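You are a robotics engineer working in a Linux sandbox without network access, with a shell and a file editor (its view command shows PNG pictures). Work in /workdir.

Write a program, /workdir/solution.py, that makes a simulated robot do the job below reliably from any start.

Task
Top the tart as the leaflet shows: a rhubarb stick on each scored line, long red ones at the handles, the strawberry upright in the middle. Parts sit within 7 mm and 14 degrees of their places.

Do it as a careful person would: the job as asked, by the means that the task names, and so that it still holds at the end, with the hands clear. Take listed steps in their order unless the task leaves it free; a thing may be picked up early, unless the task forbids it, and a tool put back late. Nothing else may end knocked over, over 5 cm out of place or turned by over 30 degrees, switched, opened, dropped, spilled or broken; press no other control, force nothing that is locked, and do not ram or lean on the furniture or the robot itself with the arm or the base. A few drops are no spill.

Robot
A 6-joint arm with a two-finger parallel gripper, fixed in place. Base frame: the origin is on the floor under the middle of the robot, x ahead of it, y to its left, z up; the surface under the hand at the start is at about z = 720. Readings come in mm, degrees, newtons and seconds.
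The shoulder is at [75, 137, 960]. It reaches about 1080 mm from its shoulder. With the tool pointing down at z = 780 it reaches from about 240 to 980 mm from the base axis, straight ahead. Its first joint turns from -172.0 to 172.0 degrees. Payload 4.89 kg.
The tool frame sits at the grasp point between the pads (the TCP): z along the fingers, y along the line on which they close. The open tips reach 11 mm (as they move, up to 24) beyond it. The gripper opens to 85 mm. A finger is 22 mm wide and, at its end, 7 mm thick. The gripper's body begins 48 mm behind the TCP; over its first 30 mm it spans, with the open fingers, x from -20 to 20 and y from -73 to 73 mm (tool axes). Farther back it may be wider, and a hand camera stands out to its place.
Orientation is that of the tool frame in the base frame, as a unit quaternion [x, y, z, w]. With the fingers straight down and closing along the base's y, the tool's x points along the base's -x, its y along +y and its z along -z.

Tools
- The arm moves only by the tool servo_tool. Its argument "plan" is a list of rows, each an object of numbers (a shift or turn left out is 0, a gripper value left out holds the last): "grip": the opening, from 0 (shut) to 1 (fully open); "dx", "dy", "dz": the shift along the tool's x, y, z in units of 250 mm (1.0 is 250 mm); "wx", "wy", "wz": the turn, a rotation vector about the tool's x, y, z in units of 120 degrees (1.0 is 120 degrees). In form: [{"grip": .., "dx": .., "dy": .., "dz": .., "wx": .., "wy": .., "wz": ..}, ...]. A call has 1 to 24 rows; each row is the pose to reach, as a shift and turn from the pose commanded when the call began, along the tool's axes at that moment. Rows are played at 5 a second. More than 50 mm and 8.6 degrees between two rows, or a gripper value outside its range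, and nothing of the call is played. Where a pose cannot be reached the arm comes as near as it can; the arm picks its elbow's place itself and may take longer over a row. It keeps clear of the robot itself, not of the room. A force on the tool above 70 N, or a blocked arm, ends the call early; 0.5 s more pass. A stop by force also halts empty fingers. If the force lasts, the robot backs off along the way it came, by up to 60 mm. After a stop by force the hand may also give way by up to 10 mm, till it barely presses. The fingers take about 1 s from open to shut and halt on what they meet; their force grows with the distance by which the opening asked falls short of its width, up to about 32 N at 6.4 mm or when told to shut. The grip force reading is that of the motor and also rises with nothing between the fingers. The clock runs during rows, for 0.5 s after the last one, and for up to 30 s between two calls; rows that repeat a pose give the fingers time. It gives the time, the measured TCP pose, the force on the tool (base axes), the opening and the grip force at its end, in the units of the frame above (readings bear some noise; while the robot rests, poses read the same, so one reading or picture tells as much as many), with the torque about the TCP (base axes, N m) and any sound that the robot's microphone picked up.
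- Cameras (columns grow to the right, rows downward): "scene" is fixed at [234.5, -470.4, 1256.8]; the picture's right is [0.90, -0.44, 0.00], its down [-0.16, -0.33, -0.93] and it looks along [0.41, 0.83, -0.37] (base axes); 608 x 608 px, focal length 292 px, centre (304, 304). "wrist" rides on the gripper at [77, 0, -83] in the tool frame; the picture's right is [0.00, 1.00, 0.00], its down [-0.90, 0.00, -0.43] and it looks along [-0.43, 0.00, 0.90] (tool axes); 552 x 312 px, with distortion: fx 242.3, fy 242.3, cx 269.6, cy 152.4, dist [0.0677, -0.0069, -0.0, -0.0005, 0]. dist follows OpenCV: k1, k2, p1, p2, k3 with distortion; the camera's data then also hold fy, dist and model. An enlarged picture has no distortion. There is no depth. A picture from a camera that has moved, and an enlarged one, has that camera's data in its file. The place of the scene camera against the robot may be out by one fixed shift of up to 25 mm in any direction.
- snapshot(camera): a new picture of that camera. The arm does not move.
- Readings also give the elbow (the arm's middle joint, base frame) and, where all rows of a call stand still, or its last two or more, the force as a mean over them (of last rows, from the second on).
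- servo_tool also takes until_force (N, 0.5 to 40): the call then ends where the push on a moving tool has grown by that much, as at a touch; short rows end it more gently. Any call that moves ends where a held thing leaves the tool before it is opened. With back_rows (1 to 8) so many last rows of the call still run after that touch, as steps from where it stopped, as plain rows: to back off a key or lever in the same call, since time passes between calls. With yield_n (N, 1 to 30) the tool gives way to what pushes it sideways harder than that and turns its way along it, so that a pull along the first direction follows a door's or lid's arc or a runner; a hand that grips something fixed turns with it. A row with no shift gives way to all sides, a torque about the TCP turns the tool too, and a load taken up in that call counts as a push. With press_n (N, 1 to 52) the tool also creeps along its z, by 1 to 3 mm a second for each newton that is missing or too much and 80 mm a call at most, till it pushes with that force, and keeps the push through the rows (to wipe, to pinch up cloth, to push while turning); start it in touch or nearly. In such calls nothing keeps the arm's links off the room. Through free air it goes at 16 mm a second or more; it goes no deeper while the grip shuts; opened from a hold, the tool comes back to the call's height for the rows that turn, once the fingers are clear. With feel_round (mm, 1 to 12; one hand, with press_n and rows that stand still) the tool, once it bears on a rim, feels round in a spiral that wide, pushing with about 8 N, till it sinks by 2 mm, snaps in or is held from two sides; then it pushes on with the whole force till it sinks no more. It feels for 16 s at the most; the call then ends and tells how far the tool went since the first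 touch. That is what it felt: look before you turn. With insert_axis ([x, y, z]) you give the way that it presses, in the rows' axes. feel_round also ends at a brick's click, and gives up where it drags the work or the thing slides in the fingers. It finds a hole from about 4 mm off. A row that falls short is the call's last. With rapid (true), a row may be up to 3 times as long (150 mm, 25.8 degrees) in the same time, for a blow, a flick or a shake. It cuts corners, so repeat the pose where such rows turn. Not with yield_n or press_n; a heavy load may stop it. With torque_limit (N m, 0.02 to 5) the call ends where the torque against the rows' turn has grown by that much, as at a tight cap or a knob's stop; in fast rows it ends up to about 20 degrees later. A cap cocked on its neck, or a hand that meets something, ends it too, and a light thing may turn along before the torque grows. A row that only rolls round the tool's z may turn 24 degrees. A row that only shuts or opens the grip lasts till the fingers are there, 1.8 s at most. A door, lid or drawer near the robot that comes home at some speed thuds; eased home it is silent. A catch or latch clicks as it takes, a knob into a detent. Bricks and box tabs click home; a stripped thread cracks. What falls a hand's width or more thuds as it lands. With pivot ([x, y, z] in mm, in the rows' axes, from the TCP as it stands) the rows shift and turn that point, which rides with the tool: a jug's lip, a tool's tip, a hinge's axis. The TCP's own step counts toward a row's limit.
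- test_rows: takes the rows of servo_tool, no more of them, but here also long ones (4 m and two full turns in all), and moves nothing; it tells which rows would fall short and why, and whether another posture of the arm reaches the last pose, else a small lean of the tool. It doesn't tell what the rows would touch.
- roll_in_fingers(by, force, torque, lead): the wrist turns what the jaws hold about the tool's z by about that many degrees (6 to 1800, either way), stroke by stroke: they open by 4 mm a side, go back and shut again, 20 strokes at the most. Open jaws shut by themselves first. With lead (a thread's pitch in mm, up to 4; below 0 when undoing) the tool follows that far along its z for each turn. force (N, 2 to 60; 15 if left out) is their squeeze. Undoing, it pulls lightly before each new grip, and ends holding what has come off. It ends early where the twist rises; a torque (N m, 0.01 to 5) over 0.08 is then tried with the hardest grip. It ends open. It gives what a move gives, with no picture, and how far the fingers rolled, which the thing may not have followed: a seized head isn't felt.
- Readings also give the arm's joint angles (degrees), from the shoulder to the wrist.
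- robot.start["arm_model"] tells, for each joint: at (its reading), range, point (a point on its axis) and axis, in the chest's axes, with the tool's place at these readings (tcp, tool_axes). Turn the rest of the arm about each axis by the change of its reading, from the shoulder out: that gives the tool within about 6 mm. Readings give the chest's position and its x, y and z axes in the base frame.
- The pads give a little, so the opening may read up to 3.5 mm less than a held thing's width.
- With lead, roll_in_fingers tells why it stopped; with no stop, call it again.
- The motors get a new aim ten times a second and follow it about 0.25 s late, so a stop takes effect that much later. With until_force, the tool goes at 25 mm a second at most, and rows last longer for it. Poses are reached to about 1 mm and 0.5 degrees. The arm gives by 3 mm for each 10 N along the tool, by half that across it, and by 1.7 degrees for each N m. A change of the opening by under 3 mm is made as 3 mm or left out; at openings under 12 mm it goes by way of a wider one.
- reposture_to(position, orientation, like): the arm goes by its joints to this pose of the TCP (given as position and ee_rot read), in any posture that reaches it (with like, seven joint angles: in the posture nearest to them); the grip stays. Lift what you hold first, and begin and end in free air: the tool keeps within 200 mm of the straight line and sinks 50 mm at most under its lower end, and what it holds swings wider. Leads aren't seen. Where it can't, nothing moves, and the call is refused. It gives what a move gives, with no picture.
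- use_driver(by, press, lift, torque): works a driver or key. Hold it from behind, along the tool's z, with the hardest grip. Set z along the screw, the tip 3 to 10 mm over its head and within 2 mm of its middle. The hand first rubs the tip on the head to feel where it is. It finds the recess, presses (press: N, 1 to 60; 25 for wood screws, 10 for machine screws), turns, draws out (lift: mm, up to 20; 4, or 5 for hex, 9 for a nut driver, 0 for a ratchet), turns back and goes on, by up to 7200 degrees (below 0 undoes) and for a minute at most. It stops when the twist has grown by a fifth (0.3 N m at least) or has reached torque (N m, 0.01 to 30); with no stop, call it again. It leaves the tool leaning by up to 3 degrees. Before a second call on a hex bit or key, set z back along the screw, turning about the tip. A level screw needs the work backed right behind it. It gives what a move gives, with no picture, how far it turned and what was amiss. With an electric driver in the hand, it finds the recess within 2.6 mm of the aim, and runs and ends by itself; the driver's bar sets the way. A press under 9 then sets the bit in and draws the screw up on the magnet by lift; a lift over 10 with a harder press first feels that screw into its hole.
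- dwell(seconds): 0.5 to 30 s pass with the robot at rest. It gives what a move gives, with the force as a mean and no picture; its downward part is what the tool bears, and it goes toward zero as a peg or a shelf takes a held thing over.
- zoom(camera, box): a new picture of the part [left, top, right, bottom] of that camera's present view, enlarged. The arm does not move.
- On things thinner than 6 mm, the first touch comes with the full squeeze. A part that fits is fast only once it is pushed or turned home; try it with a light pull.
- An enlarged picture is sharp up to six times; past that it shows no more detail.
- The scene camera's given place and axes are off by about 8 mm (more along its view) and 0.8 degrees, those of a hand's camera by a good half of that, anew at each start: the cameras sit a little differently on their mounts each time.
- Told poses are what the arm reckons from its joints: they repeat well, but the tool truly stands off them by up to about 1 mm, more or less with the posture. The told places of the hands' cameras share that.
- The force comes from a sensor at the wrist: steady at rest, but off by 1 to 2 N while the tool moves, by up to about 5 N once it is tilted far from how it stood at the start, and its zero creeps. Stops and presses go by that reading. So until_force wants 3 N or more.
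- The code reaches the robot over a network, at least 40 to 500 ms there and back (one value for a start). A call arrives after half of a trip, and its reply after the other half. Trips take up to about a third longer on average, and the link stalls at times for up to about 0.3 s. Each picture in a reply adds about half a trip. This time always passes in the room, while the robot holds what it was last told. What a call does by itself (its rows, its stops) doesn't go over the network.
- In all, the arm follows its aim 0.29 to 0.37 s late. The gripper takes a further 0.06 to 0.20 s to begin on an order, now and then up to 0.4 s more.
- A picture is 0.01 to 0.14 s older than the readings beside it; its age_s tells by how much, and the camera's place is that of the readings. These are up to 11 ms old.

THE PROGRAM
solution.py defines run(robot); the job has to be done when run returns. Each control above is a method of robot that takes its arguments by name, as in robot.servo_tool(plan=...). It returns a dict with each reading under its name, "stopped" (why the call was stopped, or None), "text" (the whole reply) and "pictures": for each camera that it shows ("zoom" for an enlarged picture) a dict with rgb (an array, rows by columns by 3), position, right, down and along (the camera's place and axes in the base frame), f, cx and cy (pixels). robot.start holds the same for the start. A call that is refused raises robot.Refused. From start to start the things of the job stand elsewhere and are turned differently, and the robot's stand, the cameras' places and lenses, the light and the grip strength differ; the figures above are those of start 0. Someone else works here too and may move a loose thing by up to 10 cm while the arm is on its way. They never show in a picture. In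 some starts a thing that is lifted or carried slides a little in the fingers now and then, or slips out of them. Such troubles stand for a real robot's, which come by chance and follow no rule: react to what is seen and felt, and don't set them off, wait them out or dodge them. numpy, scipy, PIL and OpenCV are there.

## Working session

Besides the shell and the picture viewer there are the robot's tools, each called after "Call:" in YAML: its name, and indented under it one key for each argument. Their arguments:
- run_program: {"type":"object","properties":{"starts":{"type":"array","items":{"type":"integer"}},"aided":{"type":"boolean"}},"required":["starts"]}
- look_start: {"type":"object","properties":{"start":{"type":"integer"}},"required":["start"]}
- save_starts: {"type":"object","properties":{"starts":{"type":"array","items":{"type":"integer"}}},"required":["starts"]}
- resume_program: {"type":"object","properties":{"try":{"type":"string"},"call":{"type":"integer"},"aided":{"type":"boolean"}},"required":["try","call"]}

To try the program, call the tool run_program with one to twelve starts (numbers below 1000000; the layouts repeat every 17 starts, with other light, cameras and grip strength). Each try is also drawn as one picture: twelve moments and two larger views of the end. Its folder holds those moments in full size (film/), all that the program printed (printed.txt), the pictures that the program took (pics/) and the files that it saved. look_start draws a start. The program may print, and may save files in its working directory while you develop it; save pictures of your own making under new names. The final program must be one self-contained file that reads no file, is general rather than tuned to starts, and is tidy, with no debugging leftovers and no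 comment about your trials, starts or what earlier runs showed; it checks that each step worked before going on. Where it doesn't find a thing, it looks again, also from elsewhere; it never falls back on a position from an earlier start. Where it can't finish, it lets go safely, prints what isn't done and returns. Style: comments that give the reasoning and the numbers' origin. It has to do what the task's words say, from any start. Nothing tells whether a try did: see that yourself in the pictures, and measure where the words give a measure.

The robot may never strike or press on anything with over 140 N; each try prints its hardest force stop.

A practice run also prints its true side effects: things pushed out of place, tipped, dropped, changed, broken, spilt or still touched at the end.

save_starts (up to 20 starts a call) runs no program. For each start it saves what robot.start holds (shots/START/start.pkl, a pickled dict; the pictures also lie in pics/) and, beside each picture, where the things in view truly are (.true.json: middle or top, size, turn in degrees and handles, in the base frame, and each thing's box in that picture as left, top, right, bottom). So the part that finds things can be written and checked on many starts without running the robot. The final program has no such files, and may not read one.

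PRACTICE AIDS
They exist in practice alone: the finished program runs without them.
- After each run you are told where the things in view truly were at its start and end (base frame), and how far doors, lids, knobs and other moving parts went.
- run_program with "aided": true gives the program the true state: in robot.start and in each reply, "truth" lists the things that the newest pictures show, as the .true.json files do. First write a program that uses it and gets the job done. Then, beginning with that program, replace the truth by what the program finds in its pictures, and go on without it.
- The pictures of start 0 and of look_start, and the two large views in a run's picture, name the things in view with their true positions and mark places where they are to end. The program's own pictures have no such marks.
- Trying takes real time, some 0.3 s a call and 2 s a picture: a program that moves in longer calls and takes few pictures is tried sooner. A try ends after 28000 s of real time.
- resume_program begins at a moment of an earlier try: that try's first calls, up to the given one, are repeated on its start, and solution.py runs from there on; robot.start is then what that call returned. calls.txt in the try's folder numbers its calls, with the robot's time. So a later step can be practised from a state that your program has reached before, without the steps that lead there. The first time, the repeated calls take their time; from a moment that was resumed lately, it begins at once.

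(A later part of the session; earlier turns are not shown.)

```bash
cd /workdir && cat src/25_hand.py src/27_eye.py src/30_tart.py
```

```text
# --------------------------------------------------------------------------- the hand's shape

CAMERA_IN_TOOL = np.array([77.0, 0.0, -83.0])


def finger_sections(opening):
    """Cross-sections (z, inner y, outer y, half thickness in x) of one finger with its
    links, from the tip back to the gripper's body."""
    tip, gap = tip_reach(opening), opening / 2
    knuckle = 64 + 9 * opening / FULL_OPENING
    return np.array([(tip, gap, gap + 7, 11), (tip - 9, gap, gap + 8, 11), (tip - 14, gap, gap + 13, 11),
                     (tip - 38, gap, gap + 16, 12), (tip - 50, gap, gap + 31, 17),
                     (-48, 0.8 * gap, knuckle, 20), (-78, 0, knuckle, 20)])


def section_corners(section, side):
    z, inner, outer, half = section
    return np.array([(x, side * y, z) for x in (-half, half) for y in (inner, outer)])


def ring(radius, z, count=20):
    return np.array([radius * heading(a) + z * UP for a in np.arange(0, 360, 360 / count)])


@lru_cache(maxsize=None)
def hand_points(opening):
    """Points on the surface of the hand, in the tool frame. The fingers' shape is known best
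    at their tips, so a margin that grows with the distance from there is added."""
    sections = finger_sections(opening)
    sections = sections + np.outer(sections[0, 0] - sections[:, 0], (0, 0, 0.08, 0.04))
    points = []
    for a, b in zip(sections, sections[1:]):
        for z, inner, outer, half in np.linspace(a, b, int((a[0] - b[0]) / 8) + 1, endpoint=False):
            ys = (inner, (inner + outer) / 2, outer)
            points += [(x, side * y, z) for x in np.linspace(-half, half, 5) for y in ys for side in (1, -1)]
    camera = CAMERA_IN_TOOL + 22 * np.array([unit(d) for d in product((-1, 0, 1), repeat=3)])
    box = list(product((-40, -62), (-20, 0, 20), (-85, -110, -135)))       # opposite the camera
    body = [ring(40, z) for z in (-78, -100, -125)] + [ring(45, z) for z in (-150, -175, -200)]
    return np.vstack([points, camera, box, *body])


# The three housings of the wrist count as balls. Where the forearm ends, the arm reaches
# 80 mm beyond the joints' axes.
WRIST_BALLS = np.multiply.outer((66, 95, 95), [unit(d) for d in product((-1, 0, 1), repeat=3)])


def finger_hulls(pose, opening):
    """The corners of the convex pieces of both fingers, as far as the camera sees them."""
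    sections = finger_sections(opening)
    return [pose.apply(np.vstack([section_corners(a, side), section_corners(b, side)]))
            for a, b in zip(sections, sections[1:-1]) for side in (1, -1)]
class Eye:
    """The hand camera."""

    def __init__(self, arm):
        self.arm = arm
        self.fix, self.cast = None, (0, 0)
        self.first = arm.robot.start["pictures"]["wrist"]
        told = View(self.first)
        self.mount = arm.pose.inverse() * Pose(told.position, told.axes)

    def view_from(self, pose, opening):
        """The geometry of the picture that it would take at this tool pose."""
        camera = pose * self.mount
        picture = dict(self.first, position=camera.p, **dict(zip(("right", "down", "along"), camera.axes.T)))
        return View(picture, finger_hulls(pose, opening), self.fix)

    def tool_pose(self, position, yaw, pitch):
        """The tool pose that puts the camera at `position`."""
        axes = tool_axes(yaw, pitch)
        return Pose(position - axes @ self.mount.p, axes)

    def aimed_at(self, point, distance, yaw, pitch):
        """The tool pose from which `point` lies 8 degrees above the picture's middle, clear of the fingers."""
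        sight = tool_axes(yaw, pitch + 8) @ self.mount.axes[:, 2]
        return self.tool_pose(point - distance * sight, yaw, pitch)

    def _view(self, picture):
        told = View(picture)
        self.arm.rest_at(Pose(told.position, told.axes) * self.mount.inverse())
        return View(picture, finger_hulls(self.arm.pose, self.arm.opening), self.fix, self.cast)

    def look(self):
        return self._view(self.arm.robot.snapshot(camera="wrist")["pictures"]["wrist"])

    def close_up(self, points):
        """An enlarged picture that holds these points, as far as the camera sees them."""
        whole = self.view_from(self.arm.pose, self.arm.opening)
        pixels = whole.project(points)
        low, high = pixels.min(0), pixels.max(0)
        size = np.array([whole.width, whole.height])
        half = size * np.clip(((high - low) / size).max(), 1 / 6, 1) / 2
        middle = np.clip((low + high) / 2, half, size - half)
        box = [int(round(v)) for v in np.r_[middle - half, middle + half]]
        return self._view(self.arm.robot.zoom(camera="wrist", box=box)["pictures"]["zoom"])
# --------------------------------------------------------------------------- the tart

FILLING_DEPTH = 22.0      # the filling's top above the table
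FILLING_COLOUR = (0.16, 0.50)
CRUST_RADII, CRUST_HEIGHT = (111.0, 129.0), 12.0       # height above the filling
TEXTURE_CELL = 0.5


def table_pixels(view):
    """The table is the only large thing that is bluer than grey."""
    a, b, _ = view.colour
    return view.clear & (a + b < 0.02) & (b < 0.14)


def white_pixels(view):
    """The warm white of the boards and the dish."""
    a, b, _ = view.colour
    return view.clear & (a + b >= 0.02) & (np.abs(a - 0.06) < 0.11) & (b < 0.27)


def masked_blur(image, mask, sigma):
    mask = mask.astype(np.float32)
    return cv2.GaussianBlur(image * mask, (0, 0), sigma) / (cv2.GaussianBlur(mask, (0, 0), sigma) + 1e-3)


def tart_candidates(view, centre, half):
    """Places level with `centre`, and up to `half` mm to each side of it, that look like an
    even yellow disc with a cool-coloured ring round it; best first."""
    cell = 5
    grid = level_grid(centre, half, cell, centre[2])
    a, b = view.sample(view.colour[0], grid), view.sample(view.colour[1], grid)
    seen = view.sample(view.clear, grid) > 0.99
    yellow = b - 0.7 * np.abs(a - FILLING_COLOUR[0])
    radius = np.linalg.norm(level_grid((0, 0), 180, cell, 0), axis=-1)

    def mean(image, area):
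        kernel = area.astype(np.float32) / area.sum()
        total, share = (cv2.filter2D(np.float32(i), -1, kernel, borderType=cv2.BORDER_CONSTANT)
                        for i in (image * seen, seen))
        return total / np.maximum(share, 0.3), share

    inside, share = mean(yellow, radius < 95)
    spread = np.sqrt(np.maximum(mean(yellow ** 2, radius < 95)[0] - inside ** 2, 0))
    around = mean(a + b, (radius > 145) & (radius < 175))[0]
    score = np.where(share > 0.5, inside - spread - 0.6 * around, -9)
    places = []
    while score.max() > 0.2 and len(places) < 3:
        places.append(grid.reshape(-1, 3)[score.argmax()])
        score[np.linalg.norm(grid - places[-1], axis=-1) < 150] = -9
    return places


def filling_texture(view, points):
    """The filling's fine pattern (bubbles, scored lines) at `points`, and where filling is seen."""
    a, b, brightness = view.colour
    filling = view.clear & (b > 0.35) & (a > -0.03) & (a < 0.33) & (b > 1.7 * a)
    filling = cv2.morphologyEx(filling.astype(np.uint8), cv2.MORPH_CLOSE, np.ones((3, 3)))
    filling = cv2.erode(filling, np.ones((5, 5)))
    seen = view.sample(filling, points) > 0.99
    brightness = view.sample(brightness, points)
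    fine = masked_blur(brightness, seen, 0.8) - masked_blur(brightness, seen, 3 / TEXTURE_CELL)
    return np.clip(fine, -0.08, 0.08) * seen, seen


def best_shift(image, patch):
    """Where `patch` fits best in the larger `image`: mm from the middle, and the correlation."""
    score = np.nan_to_num(cv2.matchTemplate(image, patch, cv2.TM_CCORR_NORMED))
    row, column = np.unravel_index(score[1:-1, 1:-1].argmax(), np.subtract(score.shape, 2))
    near = score[row:row + 3, column:column + 3]
    peak = [index + 1 + np.clip((c - a) / max(2 * (2 * b - a - c), 1e-9), -1, 1)
            for index, (a, b, c) in ((column, near[1]), (row, near[:, 1]))]
    return (peak - (np.array(score.shape[::-1]) - 1) / 2) * TEXTURE_CELL, float(near[1, 1])


def calibrate(views, centre):
    """The hand camera's mounting error and the filling's height, such that the filling's
    pattern falls on the same places in all views. Returns (fix, z, rms in mm) or None."""
    x = np.r_[np.zeros(6), centre[2]]
    for search in (50, 8):                                   # cells, for the first and the second pass
        cams = [view.corrected(x[:6]) for view in views]
        grid = level_grid(centre, 130, TEXTURE_CELL, x[6])
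        maps = [filling_texture(cam, grid) for cam in cams]
        pairs = []
        for i, j in combinations(range(len(cams)), 2):
            shift, _ = best_shift(np.pad(maps[j][0], search), maps[i][0])
            dx, dy = np.round(shift / TEXTURE_CELL).astype(int)
            here, there = [], []
            for row, column in product(range(100, 421, 40), repeat=2):
                a = np.s_[row - 30:row + 30, column - 30:column + 30]
                b = np.s_[row + dy - 40:row + dy + 40, column + dx - 40:column + dx + 40]
                if min(maps[i][1][a].mean(), maps[j][1][b].mean()) > 0.85:
                    step, score = best_shift(maps[j][0][b], maps[i][0][a])
                    if score > 0.45:
                        here.append(grid[row, column])
                        there.append(grid[row + dy, column + dx] + np.r_[step, 0])
            if here:
                pairs.append((i, j, cams[i].project(here), cams[j].project(there)))
        if len({i for pair in pairs for i in pair[:2]}) < len(views):
            return None

        def misfit(x):
            cams = [view.corrected(x[:6]) for view in views]
            gaps = [(cams[i].on_plane(a, x[6]) - cams[j].on_plane(b, x[6]))[:, :2] for i, j, a, b in pairs]
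            # The mounting is known to be off by some 5 mm and half a degree at most.
            return np.r_[np.concatenate(gaps).ravel(), x[:3] / 5, x[3:6] / 0.01]

        fit = least_squares(misfit, x, loss="soft_l1", f_scale=0.5, x_scale=[1, 1, 1, .003, .003, .003, 1])
        x = fit.x
    return x[:6], x[6], float(np.sqrt(np.mean(fit.fun[:-6] ** 2)))


def read_scored_lines(view, centre):
    """The tart's frame (origin in the middle, x along a short line) from its twelve lines, or None."""
    grid = level_grid(centre, 140, TEXTURE_CELL, centre[2])
    darkness = -cv2.GaussianBlur(filling_texture(view, grid)[0], (0, 0), 1.0)
    # All twelve lines run from 57.5 to 107.5 mm; every second one has an inner line, 21 to 53 mm.
    spokes = [np.outer(np.arange(58, 106, 0.5), heading(30 * k)) for k in range(12)]
    spokes = np.vstack(spokes + [np.outer(np.arange(22, 52, 0.5), heading(30 + 60 * k)) for k in range(6)])

    def lines(angle):
        return (spokes @ turn(UP, angle).T)[:, :2]

    def contrast(x):
        cells = (lines(x[2]) + x[:2] + 140) / TEXTURE_CELL
        return ndimage.map_coordinates(darkness, cells.T[::-1], order=1).mean()

    fits = []
    for angle in np.arange(0, 60, 0.75):
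        patch = np.zeros((441, 441), np.float32)
        patch[tuple(np.round(lines(angle) / TEXTURE_CELL + 220).astype(int).T[::-1])] = 1
        guess = np.r_[best_shift(darkness, patch)[0], angle]
        fits.append((contrast(guess), guess))
    score, guess = max(fits, key=lambda fit: fit[0])
    if score <= 1.25 * np.median([fit[0] for fit in fits]):
        return None
    x = minimize(lambda x: -contrast(x) / score, guess, method="Nelder-Mead",
                 options={"initial_simplex": guess + np.vstack([np.zeros(3), 0.4 * np.eye(3)])}).x
    return Pose(centre + np.r_[x[:2], 0], turn(UP, x[2]))


def turned_to_handles(frame, views):
    """The frame with x on that short line which ends at the handles, or None if none does.
    They are white and stand out from 128 to 146 mm, a little above the filling."""
    radius, side = np.meshgrid(np.r_[-141:-131:2, 133:143:2], np.arange(-18, 19, 3))
    handles = np.stack([radius, side, np.full(radius.shape, 5)], -1)
    for angle in (0, 60, 120):
        turned = Pose(frame.p, turn(UP, angle) @ frame.axes)
        white = sum(view.sample(white_pixels(view), turned.apply(handles)).sum() for view in views)
        seen = sum(view.sample(view.clear, turned.apply(handles)).sum() for view in views)
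        if white > 0.6 * seen:
            return turned
    return None


def filling_pattern(views, tart):
    """The pattern of the bare filling in the tart's own frame, by which it is known again."""
    points = tart.apply(level_grid((0, 0), CRUST_RADII[0], TEXTURE_CELL, 0))
    textures, seen = np.sum([filling_texture(view, points) for view in views], 0)
    return np.float32(textures / np.maximum(seen, 1))


def match_pattern(view, pattern, tart, reach, angles=(0,)):
    """The tart's frame, up to `reach` mm from `tart` and turned by one of `angles`, at which the
    filling in the picture best fits its pattern. Returns their correlation as well."""
    def match(angle):
        frame = Pose(tart.p, turn(UP, angle) @ tart.axes)
        texture, seen = filling_texture(view, frame.apply(level_grid((0, 0), CRUST_RADII[0] + reach, TEXTURE_CELL, 0)))
        shift, score = best_shift(texture, pattern)
        share = np.clip(seen.sum() / np.count_nonzero(pattern), 0.005, 1)     # what is hidden doesn't count
        return Pose(frame.apply(np.r_[shift, 0]), frame.axes), score / np.sqrt(share)

    return max(map(match, angles), key=lambda found: found[1])


def tart_in_place(view, pattern, tart):
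    """Whether a close picture shows the filling where it was. Its pattern then correlates by
    about 0.6, or half that between many parts, and by under 0.2 in any other place."""
    frame, score = match_pattern(view, pattern, tart, 4)
    return score > 0.2 and np.linalg.norm(frame.p - tart.p) < 3


def locate_tart(view, pattern, tart):
    """The tart's frame in a picture of all of it, if that lies within 110 mm of `tart`; or None.
    Among so many places and turns, the best wrong one correlates by up to 0.3."""
    for reach, angles in ((4, (0,)), (110, range(-45, 46, 2))):
        rough, _ = match_pattern(view, pattern, tart, reach, angles)
        frame, score = match_pattern(view, pattern, rough, 4, np.arange(-1.5, 1.6, 0.25))
        if score > 0.4:
            return frame
    return None
```

```bash
cd /workdir && cat src/40_parts.py src/50_world.py
```

```text
# --------------------------------------------------------------------------- the parts

# A stick's cross-section, measured on its cut end: (share of the half width, height in mm).
# The underside is flat; the back has four ribs and is a little lopsided.
SECTION = np.array([(0.94, -8.0), (1.015, -1.6), (0.875, 2.0), (0.89, 4.85), (0.62, 5.55), (0.555, 7.7), (0.2, 6.9),
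                    (-0.365, 8.05), (-0.63, 5.75), (-0.79, 6.1), (-0.865, 2.6), (-0.995, 1.0), (-0.945, -8.0)])
# How often each of those corners shows as a line; the blunt ones are rounded off.
CREASES = np.array([0.9, 0.1, 0.35, 0.9, 0.45, 0.9, 0.15, 0.9, 0.9, 0.9, 0.4, 0.75, 0.9])
RESTING_ROLLS = (0, 87, 108, -177, -102)       # degrees; the faces of its hull that it can lie on
BERRY_FLANK = 115                              # degrees; how far a toppled strawberry is tipped


def stick_corners(length, width):
    """A prism along x: first the corners of one end, in order, then those of the other."""
    return np.array([(end * length / 2, y * width / 2, z) for end in (1, -1) for y, z in SECTION])


def berry_corners():
    """It stands on its cut end, tip up. The profile is (radius, height)."""
    profile = [(9, 0), (12.4, 2.6), (13.8, 6), (14.1, 9.5), (13.3, 14.5), (11.1, 20), (7.6, 26), (4.4, 28.5), (1, 29.3)]
    return np.vstack([ring(radius, z - 14.5, 24) for radius, z in profile])


CORNERS = {"strawberry": berry_corners(), "pink": stick_corners(32, 15.8),
           "red": stick_corners(50, 18.5), "green": stick_corners(50, 18.5)}
SIZE = {kind: np.ptp(corners, axis=0) for kind, corners in CORNERS.items()}


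class Part:
    """A stick or the strawberry. Its frame lies in its middle, x along a stick, z up."""

    def __init__(self, kind, pose, quality=0.0):
        self.kind, self.pose, self.quality = kind, pose, quality
        self.placed = False
        self.certainty = 0.0            # the log odds that it is rolled as its pose says
        self.failures = 0
        self.failed_grips = []          # the tool's axes

    @property
    def corners(self):
        return self.pose.apply(CORNERS[self.kind])

    def surroundings(self, mm):
        """Points that take in the part and so many mm round it."""
        return np.vstack([self.corners + offset for offset in ring(mm, 0, 8)])

    def overlaps(self, other):
        """Whether the two share so much ground that they must be the same thing."""
        if np.linalg.norm(self.pose.p - other.pose.p) > 50:
            return False
        a, b = (cv2.convexHull(np.float32(part.corners[:, :2])) for part in (self, other))
        return cv2.intersectConvexConvex(a, b)[0] > 0.3 * min(cv2.contourArea(a), cv2.contourArea(b))


def redness(view):
    # Table, boards, wood and pastry all lie near a = b / 2; pink reads 0.45, red 1.2.
    return view.colour[0] - 0.5 * view.colour[1]


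def skin(view, kind):
    """Positive on the skin of that kind of part; zero about half way through its blurred edge."""
    a, b, _ = view.colour
    if kind == "green":
        return np.minimum(b - 2.2 * a - 0.62, 2 * (b - 0.38))
    return redness(view) - (0.22 if kind == "pink" else 0.33)


def silhouette(view, kind, pose):
    """The corners on the part's outline in the picture, in order: in space and as pixels."""
    corners = pose.apply(CORNERS[kind])
    pixels = view.project(corners)
    order = cv2.convexHull(pixels.astype(np.float32), returnPoints=False).ravel()
    return corners[order], pixels[order]


def in_full_view(view, kind, pose):
    pixels = np.round(silhouette(view, kind, pose)[1]).astype(int)
    if pixels.min() < 2 or (pixels >= [view.width - 2, view.height - 2]).any():
        return False
    return view.clear[pixels[:, 1], pixels[:, 0]].mean() > 0.8


def cover(view, kind, pose, besides=None):
    """The share of the part's silhouette that shows its colour, other than that of the part `besides`."""
    def pixels(kind, pose):
        blank = np.zeros((view.height, view.width), np.uint8)
        return cv2.fillConvexPoly(blank, np.round(silhouette(view, kind, pose)[1]).astype(np.int32), 1) > 0

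    inside, coloured = pixels(kind, pose), skin(view, kind) > 0
    if besides:
        coloured &= ~pixels(besides.kind, besides.pose)
    return (coloured & inside).sum() / max(inside.sum(), 1)


def best_template(view, mask, kind, point, reach):
    """The level pose within `reach` mm of `point` whose silhouette covers most of `mask`
    and has least of it in a 3 mm band around. Returns (score, pose)."""
    scale = view.f[0] / max((point - view.position) @ view.axes[:, 2], 30)     # pixels per mm
    shrink = 1.2 / scale
    half, slack = 52, int(1.2 * reach)
    corner = view.project(point) * shrink - half
    to_window = np.float32([[shrink, 0, slack - corner[0]], [0, shrink, slack - corner[1]]])
    window = cv2.warpAffine(mask.astype(np.float32), to_window, (2 * (half + slack),) * 2)
    best = (-1.0, None)
    for yaw in [0] if kind == "strawberry" else range(0, 180, 12):
        pose = Pose(point, turn(UP, yaw))
        inside = np.zeros((2 * half, 2 * half), np.uint8)
        outline = (silhouette(view, kind, pose)[1] * shrink - corner) * 16
        cv2.fillConvexPoly(inside, np.round(outline).astype(np.int32), 1, shift=4)
        band = cv2.dilate(inside, disc(4)) - inside
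        template = np.float32(inside / max(inside.sum(), 1) - 0.7 * band / max(band.sum(), 1))
        _, score, _, place = cv2.minMaxLoc(cv2.matchTemplate(window, template, cv2.TM_CCORR))
        if score > best[0]:
            pixel = view.project(point) + (np.array(place) - slack) / shrink
            best = (score, Pose(view.on_plane(pixel, point[2]), pose.axes))
    return best


def spot_parts(view, level, known):
    """Rough poses of the parts in a picture, other than the `known` ones. `level(point)` is
    the height of what they lie on."""
    def rub_out(mask, part, margin):
        outline = np.round(np.clip(silhouette(view, part.kind, part.pose)[1], -9999, 9999)).astype(np.int32)
        scale = view.f[0] / np.linalg.norm(part.pose.p - view.position)
        cv2.fillConvexPoly(mask, outline, 0)
        cv2.polylines(mask, [outline], True, 0, int(2 * margin * scale) + 1)

    found = []
    for kinds in (("pink", "red", "strawberry"), ("green",)):
        mask = (skin(view, kinds[0]) > 0).astype(np.uint8)
        mask = cv2.morphologyEx(mask, cv2.MORPH_CLOSE, disc(1))
        for part in known:
            rub_out(mask, part, 1.5)
        left = mask.copy()
        for _ in range(40):
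            # Start from the thickest spot left, so that parts that touch are taken one by one.
            depth = cv2.distanceTransform(left, cv2.DIST_L2, 3)
            _, thickest, _, pixel = cv2.minMaxLoc(depth)
            if thickest < 2.5:
                break
            point = view.on_plane(pixel, level(view.on_plane(pixel, level(view.position))) + 8)
            scale = view.f[0] / np.linalg.norm(point - view.position)
            core = np.zeros_like(mask)
            cv2.circle(core, pixel, int(thickest) + 1, 1, -1)
            fits = []
            if 3 < thickest / scale < 30:
                # Pink reads about 0.45 and red 1.2, or as little as 0.6 where it gleams.
                darkness = np.clip((np.percentile(redness(view)[core > 0], 70) - 0.55) / 0.35, 0, 1)
                for kind in kinds:
                    centre = view.on_plane(pixel, point[2] - 8 + SIZE[kind][2] / 2)
                    score, pose = best_template(view, mask, kind, centre, SIZE[kind][0] / 2 - 4)
                    wrong_shade = {"green": 0, "pink": darkness}.get(kind, 1 - darkness)
                    fits.append(Part(kind, pose, score - 0.2 * wrong_shade))
            part = max(fits, key=lambda fit: fit.quality, default=None)
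            left[core > 0] = 0
            if part and part.quality > 0.45:
                rub_out(left, part, 2.5)
                twin = any(np.linalg.norm(other.pose.p - part.pose.p) < 10 for other in found)
                if not twin and in_full_view(view, part.kind, part.pose):
                    found.append(part)
    return found


def skin_outline(view, kind, pose):
    """Points all round the skin as the camera sees it, the outward normal at each, and which of
    them lie on a stick's ends. A cut end is pale, so the skin stops at its near edge."""
    if kind == "strawberry":
        hull = silhouette(view, kind, pose)[0]
        runs = [(np.vstack([hull, hull[:1]]), 100, False)]
    else:
        eye = pose.inverse().apply(view.position)[1:]
        section = CORNERS[kind][:len(CORNERS[kind]) // 2]
        rays = section[:, 1:] - eye
        angles = np.arctan2(rays @ [-eye[1], eye[0]], -rays @ eye)
        first, count = angles.argmin(), (angles.argmax() - angles.argmin()) % len(section) + 1
        near = np.roll(section, -first, 0)[:count]
        one, other = pose.apply(near), pose.apply(near[::-1] * [-1, 1, 1])
        runs = [(one, 22, True), ([one[-1], other[0]], 28, False), (other, 22, True), ([other[-1], one[0]], 28, False)]
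    points, edges, at_end = [], [], []
    for corners, count, is_end in runs:
        steps = np.diff(corners, axis=0)
        lengths = np.r_[0, np.cumsum(np.linalg.norm(np.diff(view.project(corners), axis=0), axis=1) + 1e-6)]
        where = np.interp((np.arange(count) + 0.5) / count * lengths[-1], lengths, np.arange(len(lengths)))
        index = where.astype(int)
        points.append(np.asarray(corners)[index] + steps[index] * (where % 1)[:, None])
        edges.append(steps[index])
        at_end += [is_end] * count
    points = np.vstack(points)
    normals = np.cross(np.vstack(edges), points - view.position)
    normals /= np.linalg.norm(normals, axis=1, keepdims=True)
    return points, normals * np.sign(np.sum(normals * (points - points.mean(0)))), np.array(at_end)


def outline_gaps(view, kind, pose, reach, ends_only=False):
    """Points of the model's outline, their normals, and how far along these (within `reach` mm)
    the skin ends in the picture; NaN where it doesn't."""
    points, normals, at_end = skin_outline(view, kind, pose)
    steps = np.linspace(-reach, reach, 41)
    profile = view.sample(closed_skin(view, kind), points[:, None] + normals[:, None] * steps[:, None])
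    # A cut face that shows is tinted almost like skin.
    along = (np.vstack([points, view.position]) - pose.p) @ pose.axes[:, 0]
    profile[at_end & (along[:-1] * along[-1] > along[:-1] ** 2)] -= 0.15
    inner, outer = profile[:, :-1], profile[:, 1:]
    places = steps[:-1] + (steps[1] - steps[0]) * inner / np.maximum(inner - outer, 1e-6)
    places = np.where((inner > 0) & (outer < 0), places, np.inf)
    gaps = np.take_along_axis(places, np.abs(places).argmin(1)[:, None], 1)[:, 0]
    used = at_end if ends_only and at_end.any() else slice(None)
    return points[used], normals[used], np.where(np.isfinite(gaps), gaps, np.nan)[used]


@lru_cache(maxsize=8)
def closed_skin(view, kind):
    """Highlights and seeds leave holes in the skin, whose edges would draw the outline in."""
    image = skin(view, kind)
    if kind == "strawberry":
        whole = ndimage.binary_fill_holes(image > 0)
    else:
        whole = cv2.morphologyEx((image > 0).astype(np.uint8), cv2.MORPH_CLOSE, disc(2)) > 0
    return np.where(whole & (image <= 0), np.float32(0.05), image)


FREE, FLAT = (20, 20, 20, 40, 40, 40), (20, 20, 0.03, 0.03, 0.03, 40)


def fit_outline(views, kind, start, leeway, frame=np.eye(3), ends_only=False):
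    """Moves the part's model until its outline lies on the skin's edge in all views.

    `leeway` is how far it may be off `start`: mm along and degrees about the axes of `frame`.
    Returns the share of the outline that fits, and the pose."""
    prior = np.kron(np.eye(2), frame.T) / np.r_[leeway[:3], np.radians(leeway[3:])][:, None]
    pose = start
    for reach in (8, 7, 5, 5, 3.5, 3.5, 2.5, 2.5, 2, 1.5, 1.5, 1.5):
        off = np.r_[pose.p - start.p, Rotation.from_matrix(pose.axes @ start.axes.T).as_rotvec()]
        rows, wanted = [prior], [-prior @ off]
        for view in views:
            points, normals, gaps = outline_gaps(view, kind, pose, reach, ends_only)
            seen = np.isfinite(gaps)
            weight = 1 / np.hypot(1, gaps[seen] / (0.25 * reach))
            rows.append(weight[:, None] * np.hstack([normals, np.cross(points - pose.p, normals)])[seen])
            wanted.append(weight * gaps[seen])
        step = np.linalg.lstsq(np.vstack(rows), np.concatenate(wanted), rcond=None)[0]
        pose = Pose(pose.p + step[:3], Rotation.from_rotvec(step[3:]).as_matrix() @ pose.axes)
    gaps = np.concatenate([outline_gaps(view, kind, pose, 1.5, ends_only)[2] for view in views])
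    width = 0.8 if kind == "strawberry" else 0.5         # its rim gleams
    return float(np.nansum(np.exp(-0.5 * (gaps / width) ** 2)) / len(gaps)), pose


def resting(kind, axes, ground):
    """The pose of a part with these axes that lies on the point `ground`."""
    return Pose(ground - (CORNERS[kind] @ axes.T)[:, 2].min() * UP, axes)


def lengthwise_lines(view, kind, pose, across):
    """The lines that run along a stick in the picture: their places (mm along `across`, in
    the plane through its axis) and their steps in log brightness."""
    step = 0.1
    u, x = np.meshgrid(np.arange(-18, 18, step), np.linspace(-1, 1, 21) * (SIZE[kind][0] / 2 - 8))
    blur = max(0.13, 0.8 * np.linalg.norm(view.position - pose.p) / view.f[0]) / step
    profiles = []
    for skew in np.radians(np.arange(-3, 3.1, 0.5)):     # the lines are sharpest when followed exactly
        points = pose.apply(np.dstack([x, (u + skew * x)[..., None] * across]))
        logs = np.log([view.sample(view.rgb[..., channel], points) + 10 for channel in range(3)])
        steps = ndimage.gaussian_filter1d(logs, blur, order=1) * blur * np.sqrt(2 * np.pi)
        steps *= view.sample(view.clear, points) > 0.99
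        profiles.append(np.sqrt(np.mean(np.median(steps, 1) ** 2, 0)))
    peaks, found = find_peaks(max(profiles, key=np.linalg.norm), prominence=0.012, wlen=int(9 * blur) | 1)
    return u[0, peaks], found["prominences"]


def crease_evidence(view, kind, pose, rolls):
    """For a stick on the axis of `pose`, rolled by each of `rolls`: the log likelihood of the lines
    in the picture. An outline says little about which way up a stick lies, but its back shows
    sharp lines and its underside none."""
    eye = pose.inverse().apply(view.position)[1:]
    sight = -unit(eye)
    across = np.array([-sight[1], sight[0]])
    lines, contrast = lengthwise_lines(view, kind, pose, across)
    # Streaks in the skin change the brightness by up to 4 per cent, creases mostly by over 10.
    odds = np.minimum(0.45 + (contrast / 0.033) ** 2.7, 150)
    shifts, spread = np.arange(-4, 4.01, 0.1), 0.22       # mm: the pose's error, and that of one line
    evidence = []
    for roll in rolls:
        rays = CORNERS[kind][:len(SECTION), 1:] @ turn(X_AXIS, roll)[1:, 1:].T - eye
        depth = rays @ sight
        place = rays @ across / depth * np.linalg.norm(eye)
< truncated lines 286-347 >
...lf.open_air = tart, open_air
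        self.table_z = tart.p[2] - FILLING_DEPTH
        self.origin = tart.p[:2] - MAP_HALF
        self.grid = level_grid(tart.p, MAP_HALF, CELL, self.table_z)
        self.shape = self.grid.shape[:2]
        self.views, self.parts = [], []
        self.footprints = np.zeros(self.shape, bool)      # wherever a part has been seen
        self.strip = np.zeros(2)                          # from the table's front edge towards the robot

    def add(self, views, with_parts=True):
        """Makes the map anew with these further pictures, and lists the parts in them."""
        self.views += views
        in_tart_frame = self.tart.inverse().apply(self.grid)
        self.radius = np.linalg.norm(in_tart_frame[..., :2], axis=-1)
        dish = self.radius < CRUST_RADII[1] + 2
        handles = (np.abs(in_tart_frame[..., 0]) < 147) & (np.abs(in_tart_frame[..., 1]) < 29)
        blue = self._find_table(dish)
        white = self._find_boards()
        self.floor = np.float32(self.table_z + BOARD_HEIGHT * self.boards)
        self.floor[handles] = self.tart.p[2] + 9
        self.floor[dish] = self.tart.p[2] + CRUST_HEIGHT * (self.radius[dish] > CRUST_RADII[0])
        self.near_edge = ~grown(self.table, -30)
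        self.near_table = grown(self.table, 20) & (self.radius < 620)

        for view in views if with_parts else ():
            self.merge(self.spot(view))
        for part in self.parts:
            self.footprints |= convex(self.cells(part.corners), self.shape)
        # The margin round the dish and the parts takes in their shadows.
        self.known = grown(np.any(blue, 0) & self.table, 2) | self.boards | grown(dish | handles | self.footprints, 12)

        # Whatever else is on the table is no taller than the lowest line of sight that passes over it.
        clutter = np.float32(CLUTTER_HEIGHT * opened(self.table & ~self.known, 4))
        for view, b, w in zip(self.views, blue, white):
            floor_seen = grown(b & self.table | w, -2).astype(np.uint8)
            for height in np.arange(12, CLUTTER_HEIGHT, 4):
                shrink = 1 - height / (view.position[2] - self.table_z)
                if shrink > 0.1:
                    to_height = np.c_[np.eye(2) * shrink, self.cells(view.position) * (1 - shrink)]
                    passes = cv2.warpAffine(floor_seen, to_height, self.shape[::-1], flags=cv2.INTER_NEAREST) > 0
                    clutter[passes] = np.minimum(clutter[passes], height)

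        # The skirting keeps the table's edge 17 mm off a wall, and the hull errs outward by some 4 mm.
        free = cv2.convexHull(cv2.findNonZero((grown(self.table, 12) | self.footprints).astype(np.uint8)))[:, 0]
        room = convex(np.vstack([free, free + self.strip / CELL, self.cells(self.open_air)]), self.shape)
        self.fixed = np.float32(np.where(room, np.where(clutter > 0, self.table_z + clutter, 0), WALL))
        self._fixed_with_margins = [cv2.dilate(self.fixed, disc(mm / CELL)) + up
                                    for mm, up in ((0, 2), (10, 8), (24, 20))]
        return self

    def _find_table(self, dish):
        """Sets self.table, the hull of the top, and returns the bare top that each view sees."""
        def joined_to_dish(mask, gap):
            _, pieces = cv2.connectedComponents((grown(mask, gap / 2) | dish).astype(np.uint8))
            return mask & (pieces == pieces[dish][0]) | dish

        blue = [view.sample(table_pixels(view), self.grid) > 0.5 for view in self.views]
        looked = np.sum([view.sample(view.clear, self.grid) > 0.5 for view in self.views], 0)
        agreed = opened(np.sum(blue, 0) > 0.55 * looked, 4)
        top = joined_to_dish(agreed, 16)
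        # The room's floor mirrors the sky in places. That is cut off along the table's front
        # edge, which is the longest straight piece of the outline on the robot's side.
        edge = self.grid[top & ~grown(top, -2)] - self.tart.p
        lines = []
        for yaw in bearing(self.tart.p - self.open_air.mean(0)) + np.arange(-45, 45, 0.25):
            counts, limits = np.histogram(edge @ heading(yaw), np.arange(-600, -140, 2))
            counts = counts[1:] + counts[:-1]
            lines.append((counts.max(), yaw, limits[counts.argmax()]))
        count, yaw, front = max(lines)
        if count * CELL > 350 and len(self.views) > 1:
            # Behind that edge, pieces of the top may be parted by the length of a stick.
            top = joined_to_dish(agreed & ((self.grid - self.tart.p) @ heading(yaw) > front), 70)
            self.strip = -150 * heading(yaw)[:2]          # as far as a leaning hand overhangs
        self.table = convex(cv2.findNonZero(top.astype(np.uint8)), self.shape)
        return blue

    def _find_boards(self):
        """Sets self.boards, the white rectangles beside the dish, and returns what each view sees of them."""
        views, grid = self.views, self.grid + BOARD_HEIGHT * UP
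        white = [view.sample(white_pixels(view), grid) > 0.5 for view in views]
        blue = [view.sample(table_pixels(view), grid) > 0.5 for view in views]
        looked = np.sum([view.sample(view.clear, grid) > 0.5 for view in views], 0)
        whiter = np.sum(white, 0) > np.maximum(0.5 * looked, np.sum(blue, 0))
        whiter = opened(whiter & grown(self.table, -4) & (self.radius > 135), 10)
        self.boards = np.zeros(self.shape, bool)
        for outline in cv2.findContours(whiter.astype(np.uint8), cv2.RETR_EXTERNAL, cv2.CHAIN_APPROX_NONE)[0]:
            rectangle = cv2.minAreaRect(outline)
            area = convex(cv2.boxPoints(rectangle), self.shape)
            # With parts on it a board is four fifths white, the printed leaflet half at most.
            if min(rectangle[1]) * CELL > 120 and whiter[area].mean() > 0.65 and self.radius[area].min() < 300:
                self.boards |= area
        return [w & self.boards for w in white]

    def facing(self, roughly):
        """The bearing across the table that is nearest to `roughly`. The edges of table, boards and
        leaflet all run square to it, so four times their angle is the same for them all."""
        total = 0
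        for view in self.views:
            dy, dx = np.gradient(cv2.GaussianBlur(view.sample(table_pixels(view), self.grid), (0, 0), 2.5))
            slopes = (dx + 1j * dy)[grown(view.sample(view.clear, self.grid) > 0.99, -16) & (self.radius < 450)]
            total += np.sum(np.abs(slopes) ** 2 * np.exp(4j * np.angle(slopes)))
        return roughly + wrap(np.degrees(np.angle(total)) / 4 - roughly, 90)

    def cells(self, points):
        return (np.asarray(points)[..., :2] - self.origin) / CELL

    def read(self, image, points):
        """A map's values under these points."""
        cells = np.clip(self.cells(points) + 0.5, 0, self.shape[0] - 1).astype(int)
        return image[cells[..., 1], cells[..., 0]]

    def level(self, point):
        return float(self.read(self.floor, point))

    def spot(self, view):
        """The parts in a picture. Printed ones and other red things have no table, board or filling round them."""
        rows, columns = np.mgrid[:view.height, :view.width]
        under = view.on_plane(np.stack([columns, rows], -1), self.table_z + BOARD_HEIGHT)
        ground = (table_pixels(view) | white_pixels(view) & self.read(self.boards, under)
                  | self.read(self.radius < 140, under))
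        others = (skin(view, "pink") > 0) | (skin(view, "green") > 0) | ~view.clear
        parts = []
        for part in spot_parts(view, self.level, [part for part in self.parts if part.placed]):
            around = part.pose.p + ring(SIZE[part.kind][0] / 2 + 10, 0, 36)[None]
            share = view.sample(ground & ~others, around).sum() / max(view.sample(~others, around).sum(), 1)
            if share > 0.35 and self.read(self.near_table, part.pose.p):
                parts.append(part)
        return parts

    def merge(self, spotted):
        """Adds parts to the list. Of two that lie on the same spot, the better fit stays."""
        for new in spotted:
            rivals = [old for old in self.parts if old.overlaps(new)]
            if all(old.quality < new.quality for old in rivals):
                self.parts = [old for old in self.parts if old not in rivals] + [new]

    def observe(self, view):
        """Brings the list of loose parts up to date with a newer picture."""
        spotted = self.spot(view)
        for old in [part for part in self.parts if not part.placed]:
            same = [new for new in spotted if old.overlaps(new) and (old.kind == "green") == (new.kind == "green")]
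            if same:
                new = max(same, key=lambda part: part.quality)
                spotted.remove(new)
                if new.quality > min(old.quality - 0.1, 0.7):
                    old.kind, old.pose, old.quality = new.kind, new.pose, new.quality
            elif in_full_view(view, old.kind, old.pose) and cover(view, old.kind, old.pose) < 0.4:
                self.parts.remove(old)
        self.parts += [new for new in spotted if not any(old.overlaps(new) for old in self.parts)]

    def drop_doubles(self, part, views):
        """A stick that leans may have been listed twice, at two heights. Once it is measured, this
        forgets the loose parts of which its pictures show nothing else."""
        for other in [other for other in self.parts if other is not part and not other.placed]:
            covers = [cover(view, other.kind, other.pose, part) for view in views
                      if in_full_view(view, other.kind, other.pose)]
            if covers and max(covers) < 0.2:
                self.parts.remove(other)

    def free_spots(self, without):
        """Up to three places on a board or the table with level, empty ground round them, far from tall things."""
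        heights = self.obstacles(without)[0]
        level = cv2.morphologyEx(heights, cv2.MORPH_GRADIENT, disc(1)) == 0
        free = level & self.table & self.known & (self.radius > 150) & (heights < self.table_z + BOARD_HEIGHT + 2)
        room, headroom = (CELL * cv2.distanceTransform(mask.astype(np.uint8), cv2.DIST_L2, 5)
                          for mask in (free, self.fixed == 0))
        score = np.minimum(room, 48) + 0.15 * np.minimum(headroom, 160) - 0.03 * self.radius
        score[room <= 30] = -np.inf                       # a long stick reaches 27 mm from its middle
        spots = []
        while len(spots) < 3 and np.isfinite(score.max()):
            spot = self.grid.reshape(-1, 3)[score.argmax()]
            spots.append(np.r_[spot[:2], self.level(spot)])
            score[np.linalg.norm(self.grid - spot, axis=-1) < 90] = -np.inf
        return spots

    def ground(self, without):
        """The height map of the table, the boards, the tart and all parts but one."""
        heights = self.floor.copy()
        for part in self.parts:
            if part is not without:
                footprint = convex(self.cells(part.corners), self.shape)
                heights[footprint] = np.maximum(heights[footprint], part.corners[:, 2].max())
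        return heights

    def obstacles(self, without=None):
        """Three height maps of all but one part, with ever wider margins."""
        ground = self.ground(without)
        return [np.maximum(fixed, cv2.dilate(ground, disc(mm / CELL)) + up)
                for fixed, (mm, up) in zip(self._fixed_with_margins, ((0, 0.8), (4, 0.8), (12, 10)))]

    def fit(self, part, views):
        """Fits the part to close pictures of it. Returns the share of its outline that fits, its
        pose, and the log odds by which its roll beats any other.

        On even ground it can only lie flat, and most lie right way up, so other poses have to
        fit clearly better. One picture can't tell a tilt from a change of place."""
        kind, ground = part.kind, self.ground(part)
        levels = {self.level(part.pose.p), *self.read(self.floor, part.corners)}
        around = part.surroundings(5)
        uneven = np.ptp(self.read(ground, around)) > 3 or not self.read(self.table, around).all()
        lowest, highest = cv2.erode(ground, disc(2)), cv2.dilate(ground, disc(2))

        def flat(axes, place, favour):
            sight = views[0].position - place
            for level in levels:
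                start = resting(kind, axes, np.r_[place[:2], level])
                start.p[:2] += sight[:2] * (start.p[2] - place[2]) / sight[2]      # stay on the line of sight
                yield favour, *fit_outline(views, kind, start, FLAT)

        def merit(fit):
            # It can neither be sunk into the ground nor float above it.
            favour, score, pose = fit
            points = pose.apply(np.vstack([CORNERS[kind] * [share, 1, 1] for share in (1, 0.7, 0.4, 0.1)]))
            sunk = (self.read(lowest, points) - points[:, 2]).max()
            afloat = (points[:, 2] - self.read(highest, points)).min()
            return score + favour - 0.04 * np.clip(max(sunk, afloat) - 1.5, 0, 8)

        upright = turn(UP, bearing(part.pose.axes[:, 0]))
        fits = list(flat(upright, part.pose.p, 0.05))
        if max(score for _, score, _ in fits) < 0.88:
            # Toppled, or on end. A stick on end looks like a piece of one that lies, so that fits too easily.
            tipped, favour = (turn(X_AXIS, BERRY_FLANK), -0.05) if kind == "strawberry" else (turn(Y_AXIS, 90), -0.2)
            for yaw in range(0, 360, 45 if kind == "strawberry" else 90):
                fits += flat(turn(UP, yaw) @ tipped, part.pose.p, favour)
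            if len(views) > 1 and uneven:
                # These all look much the same in the first picture: nearer or farther, and tilted towards it.
                nearest = max(fits, key=merit)[2]
                sight = unit(views[0].position - nearest.p)
                for nearer, tilt in product((0, -14, 14), (0, -25, 25, -50, 50)):
                    tilted = turn(np.cross(sight, nearest.axes[:, 0]), tilt) @ nearest.axes
                    fits.append((-0.02, *fit_outline(views, kind, Pose(nearest.p + nearer * sight, tilted), FREE)))
        _, score, pose = max(fits, key=merit)
        if kind == "strawberry" or abs(pose.axes[2, 0]) > 0.9:
            return score, pose, np.inf

        axis, roll, certainty = find_roll(views, kind, pose, uneven)
        rest = min(RESTING_ROLLS, key=lambda rest: abs(wrap(rest - roll)))
        off = abs(wrap(rest - roll))                  # one picture may misjudge the roll by 15 degrees
        level = turn(UP, bearing(axis.axes[:, 0])) @ turn(X_AXIS, rest if off < 20 else roll)
        fits = list(flat(level, pose.p, 0.05 * (off < 10)))
        if len(views) > 1 and (uneven or off >= 10):
            start = Pose(pose.p, axis.axes @ turn(X_AXIS, roll))
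            fits.append((0, *fit_outline(views, kind, start, (20, 20, 20, 0.03, 40, 40), start.axes)))
        return *max(fits, key=merit)[1:], certainty
```

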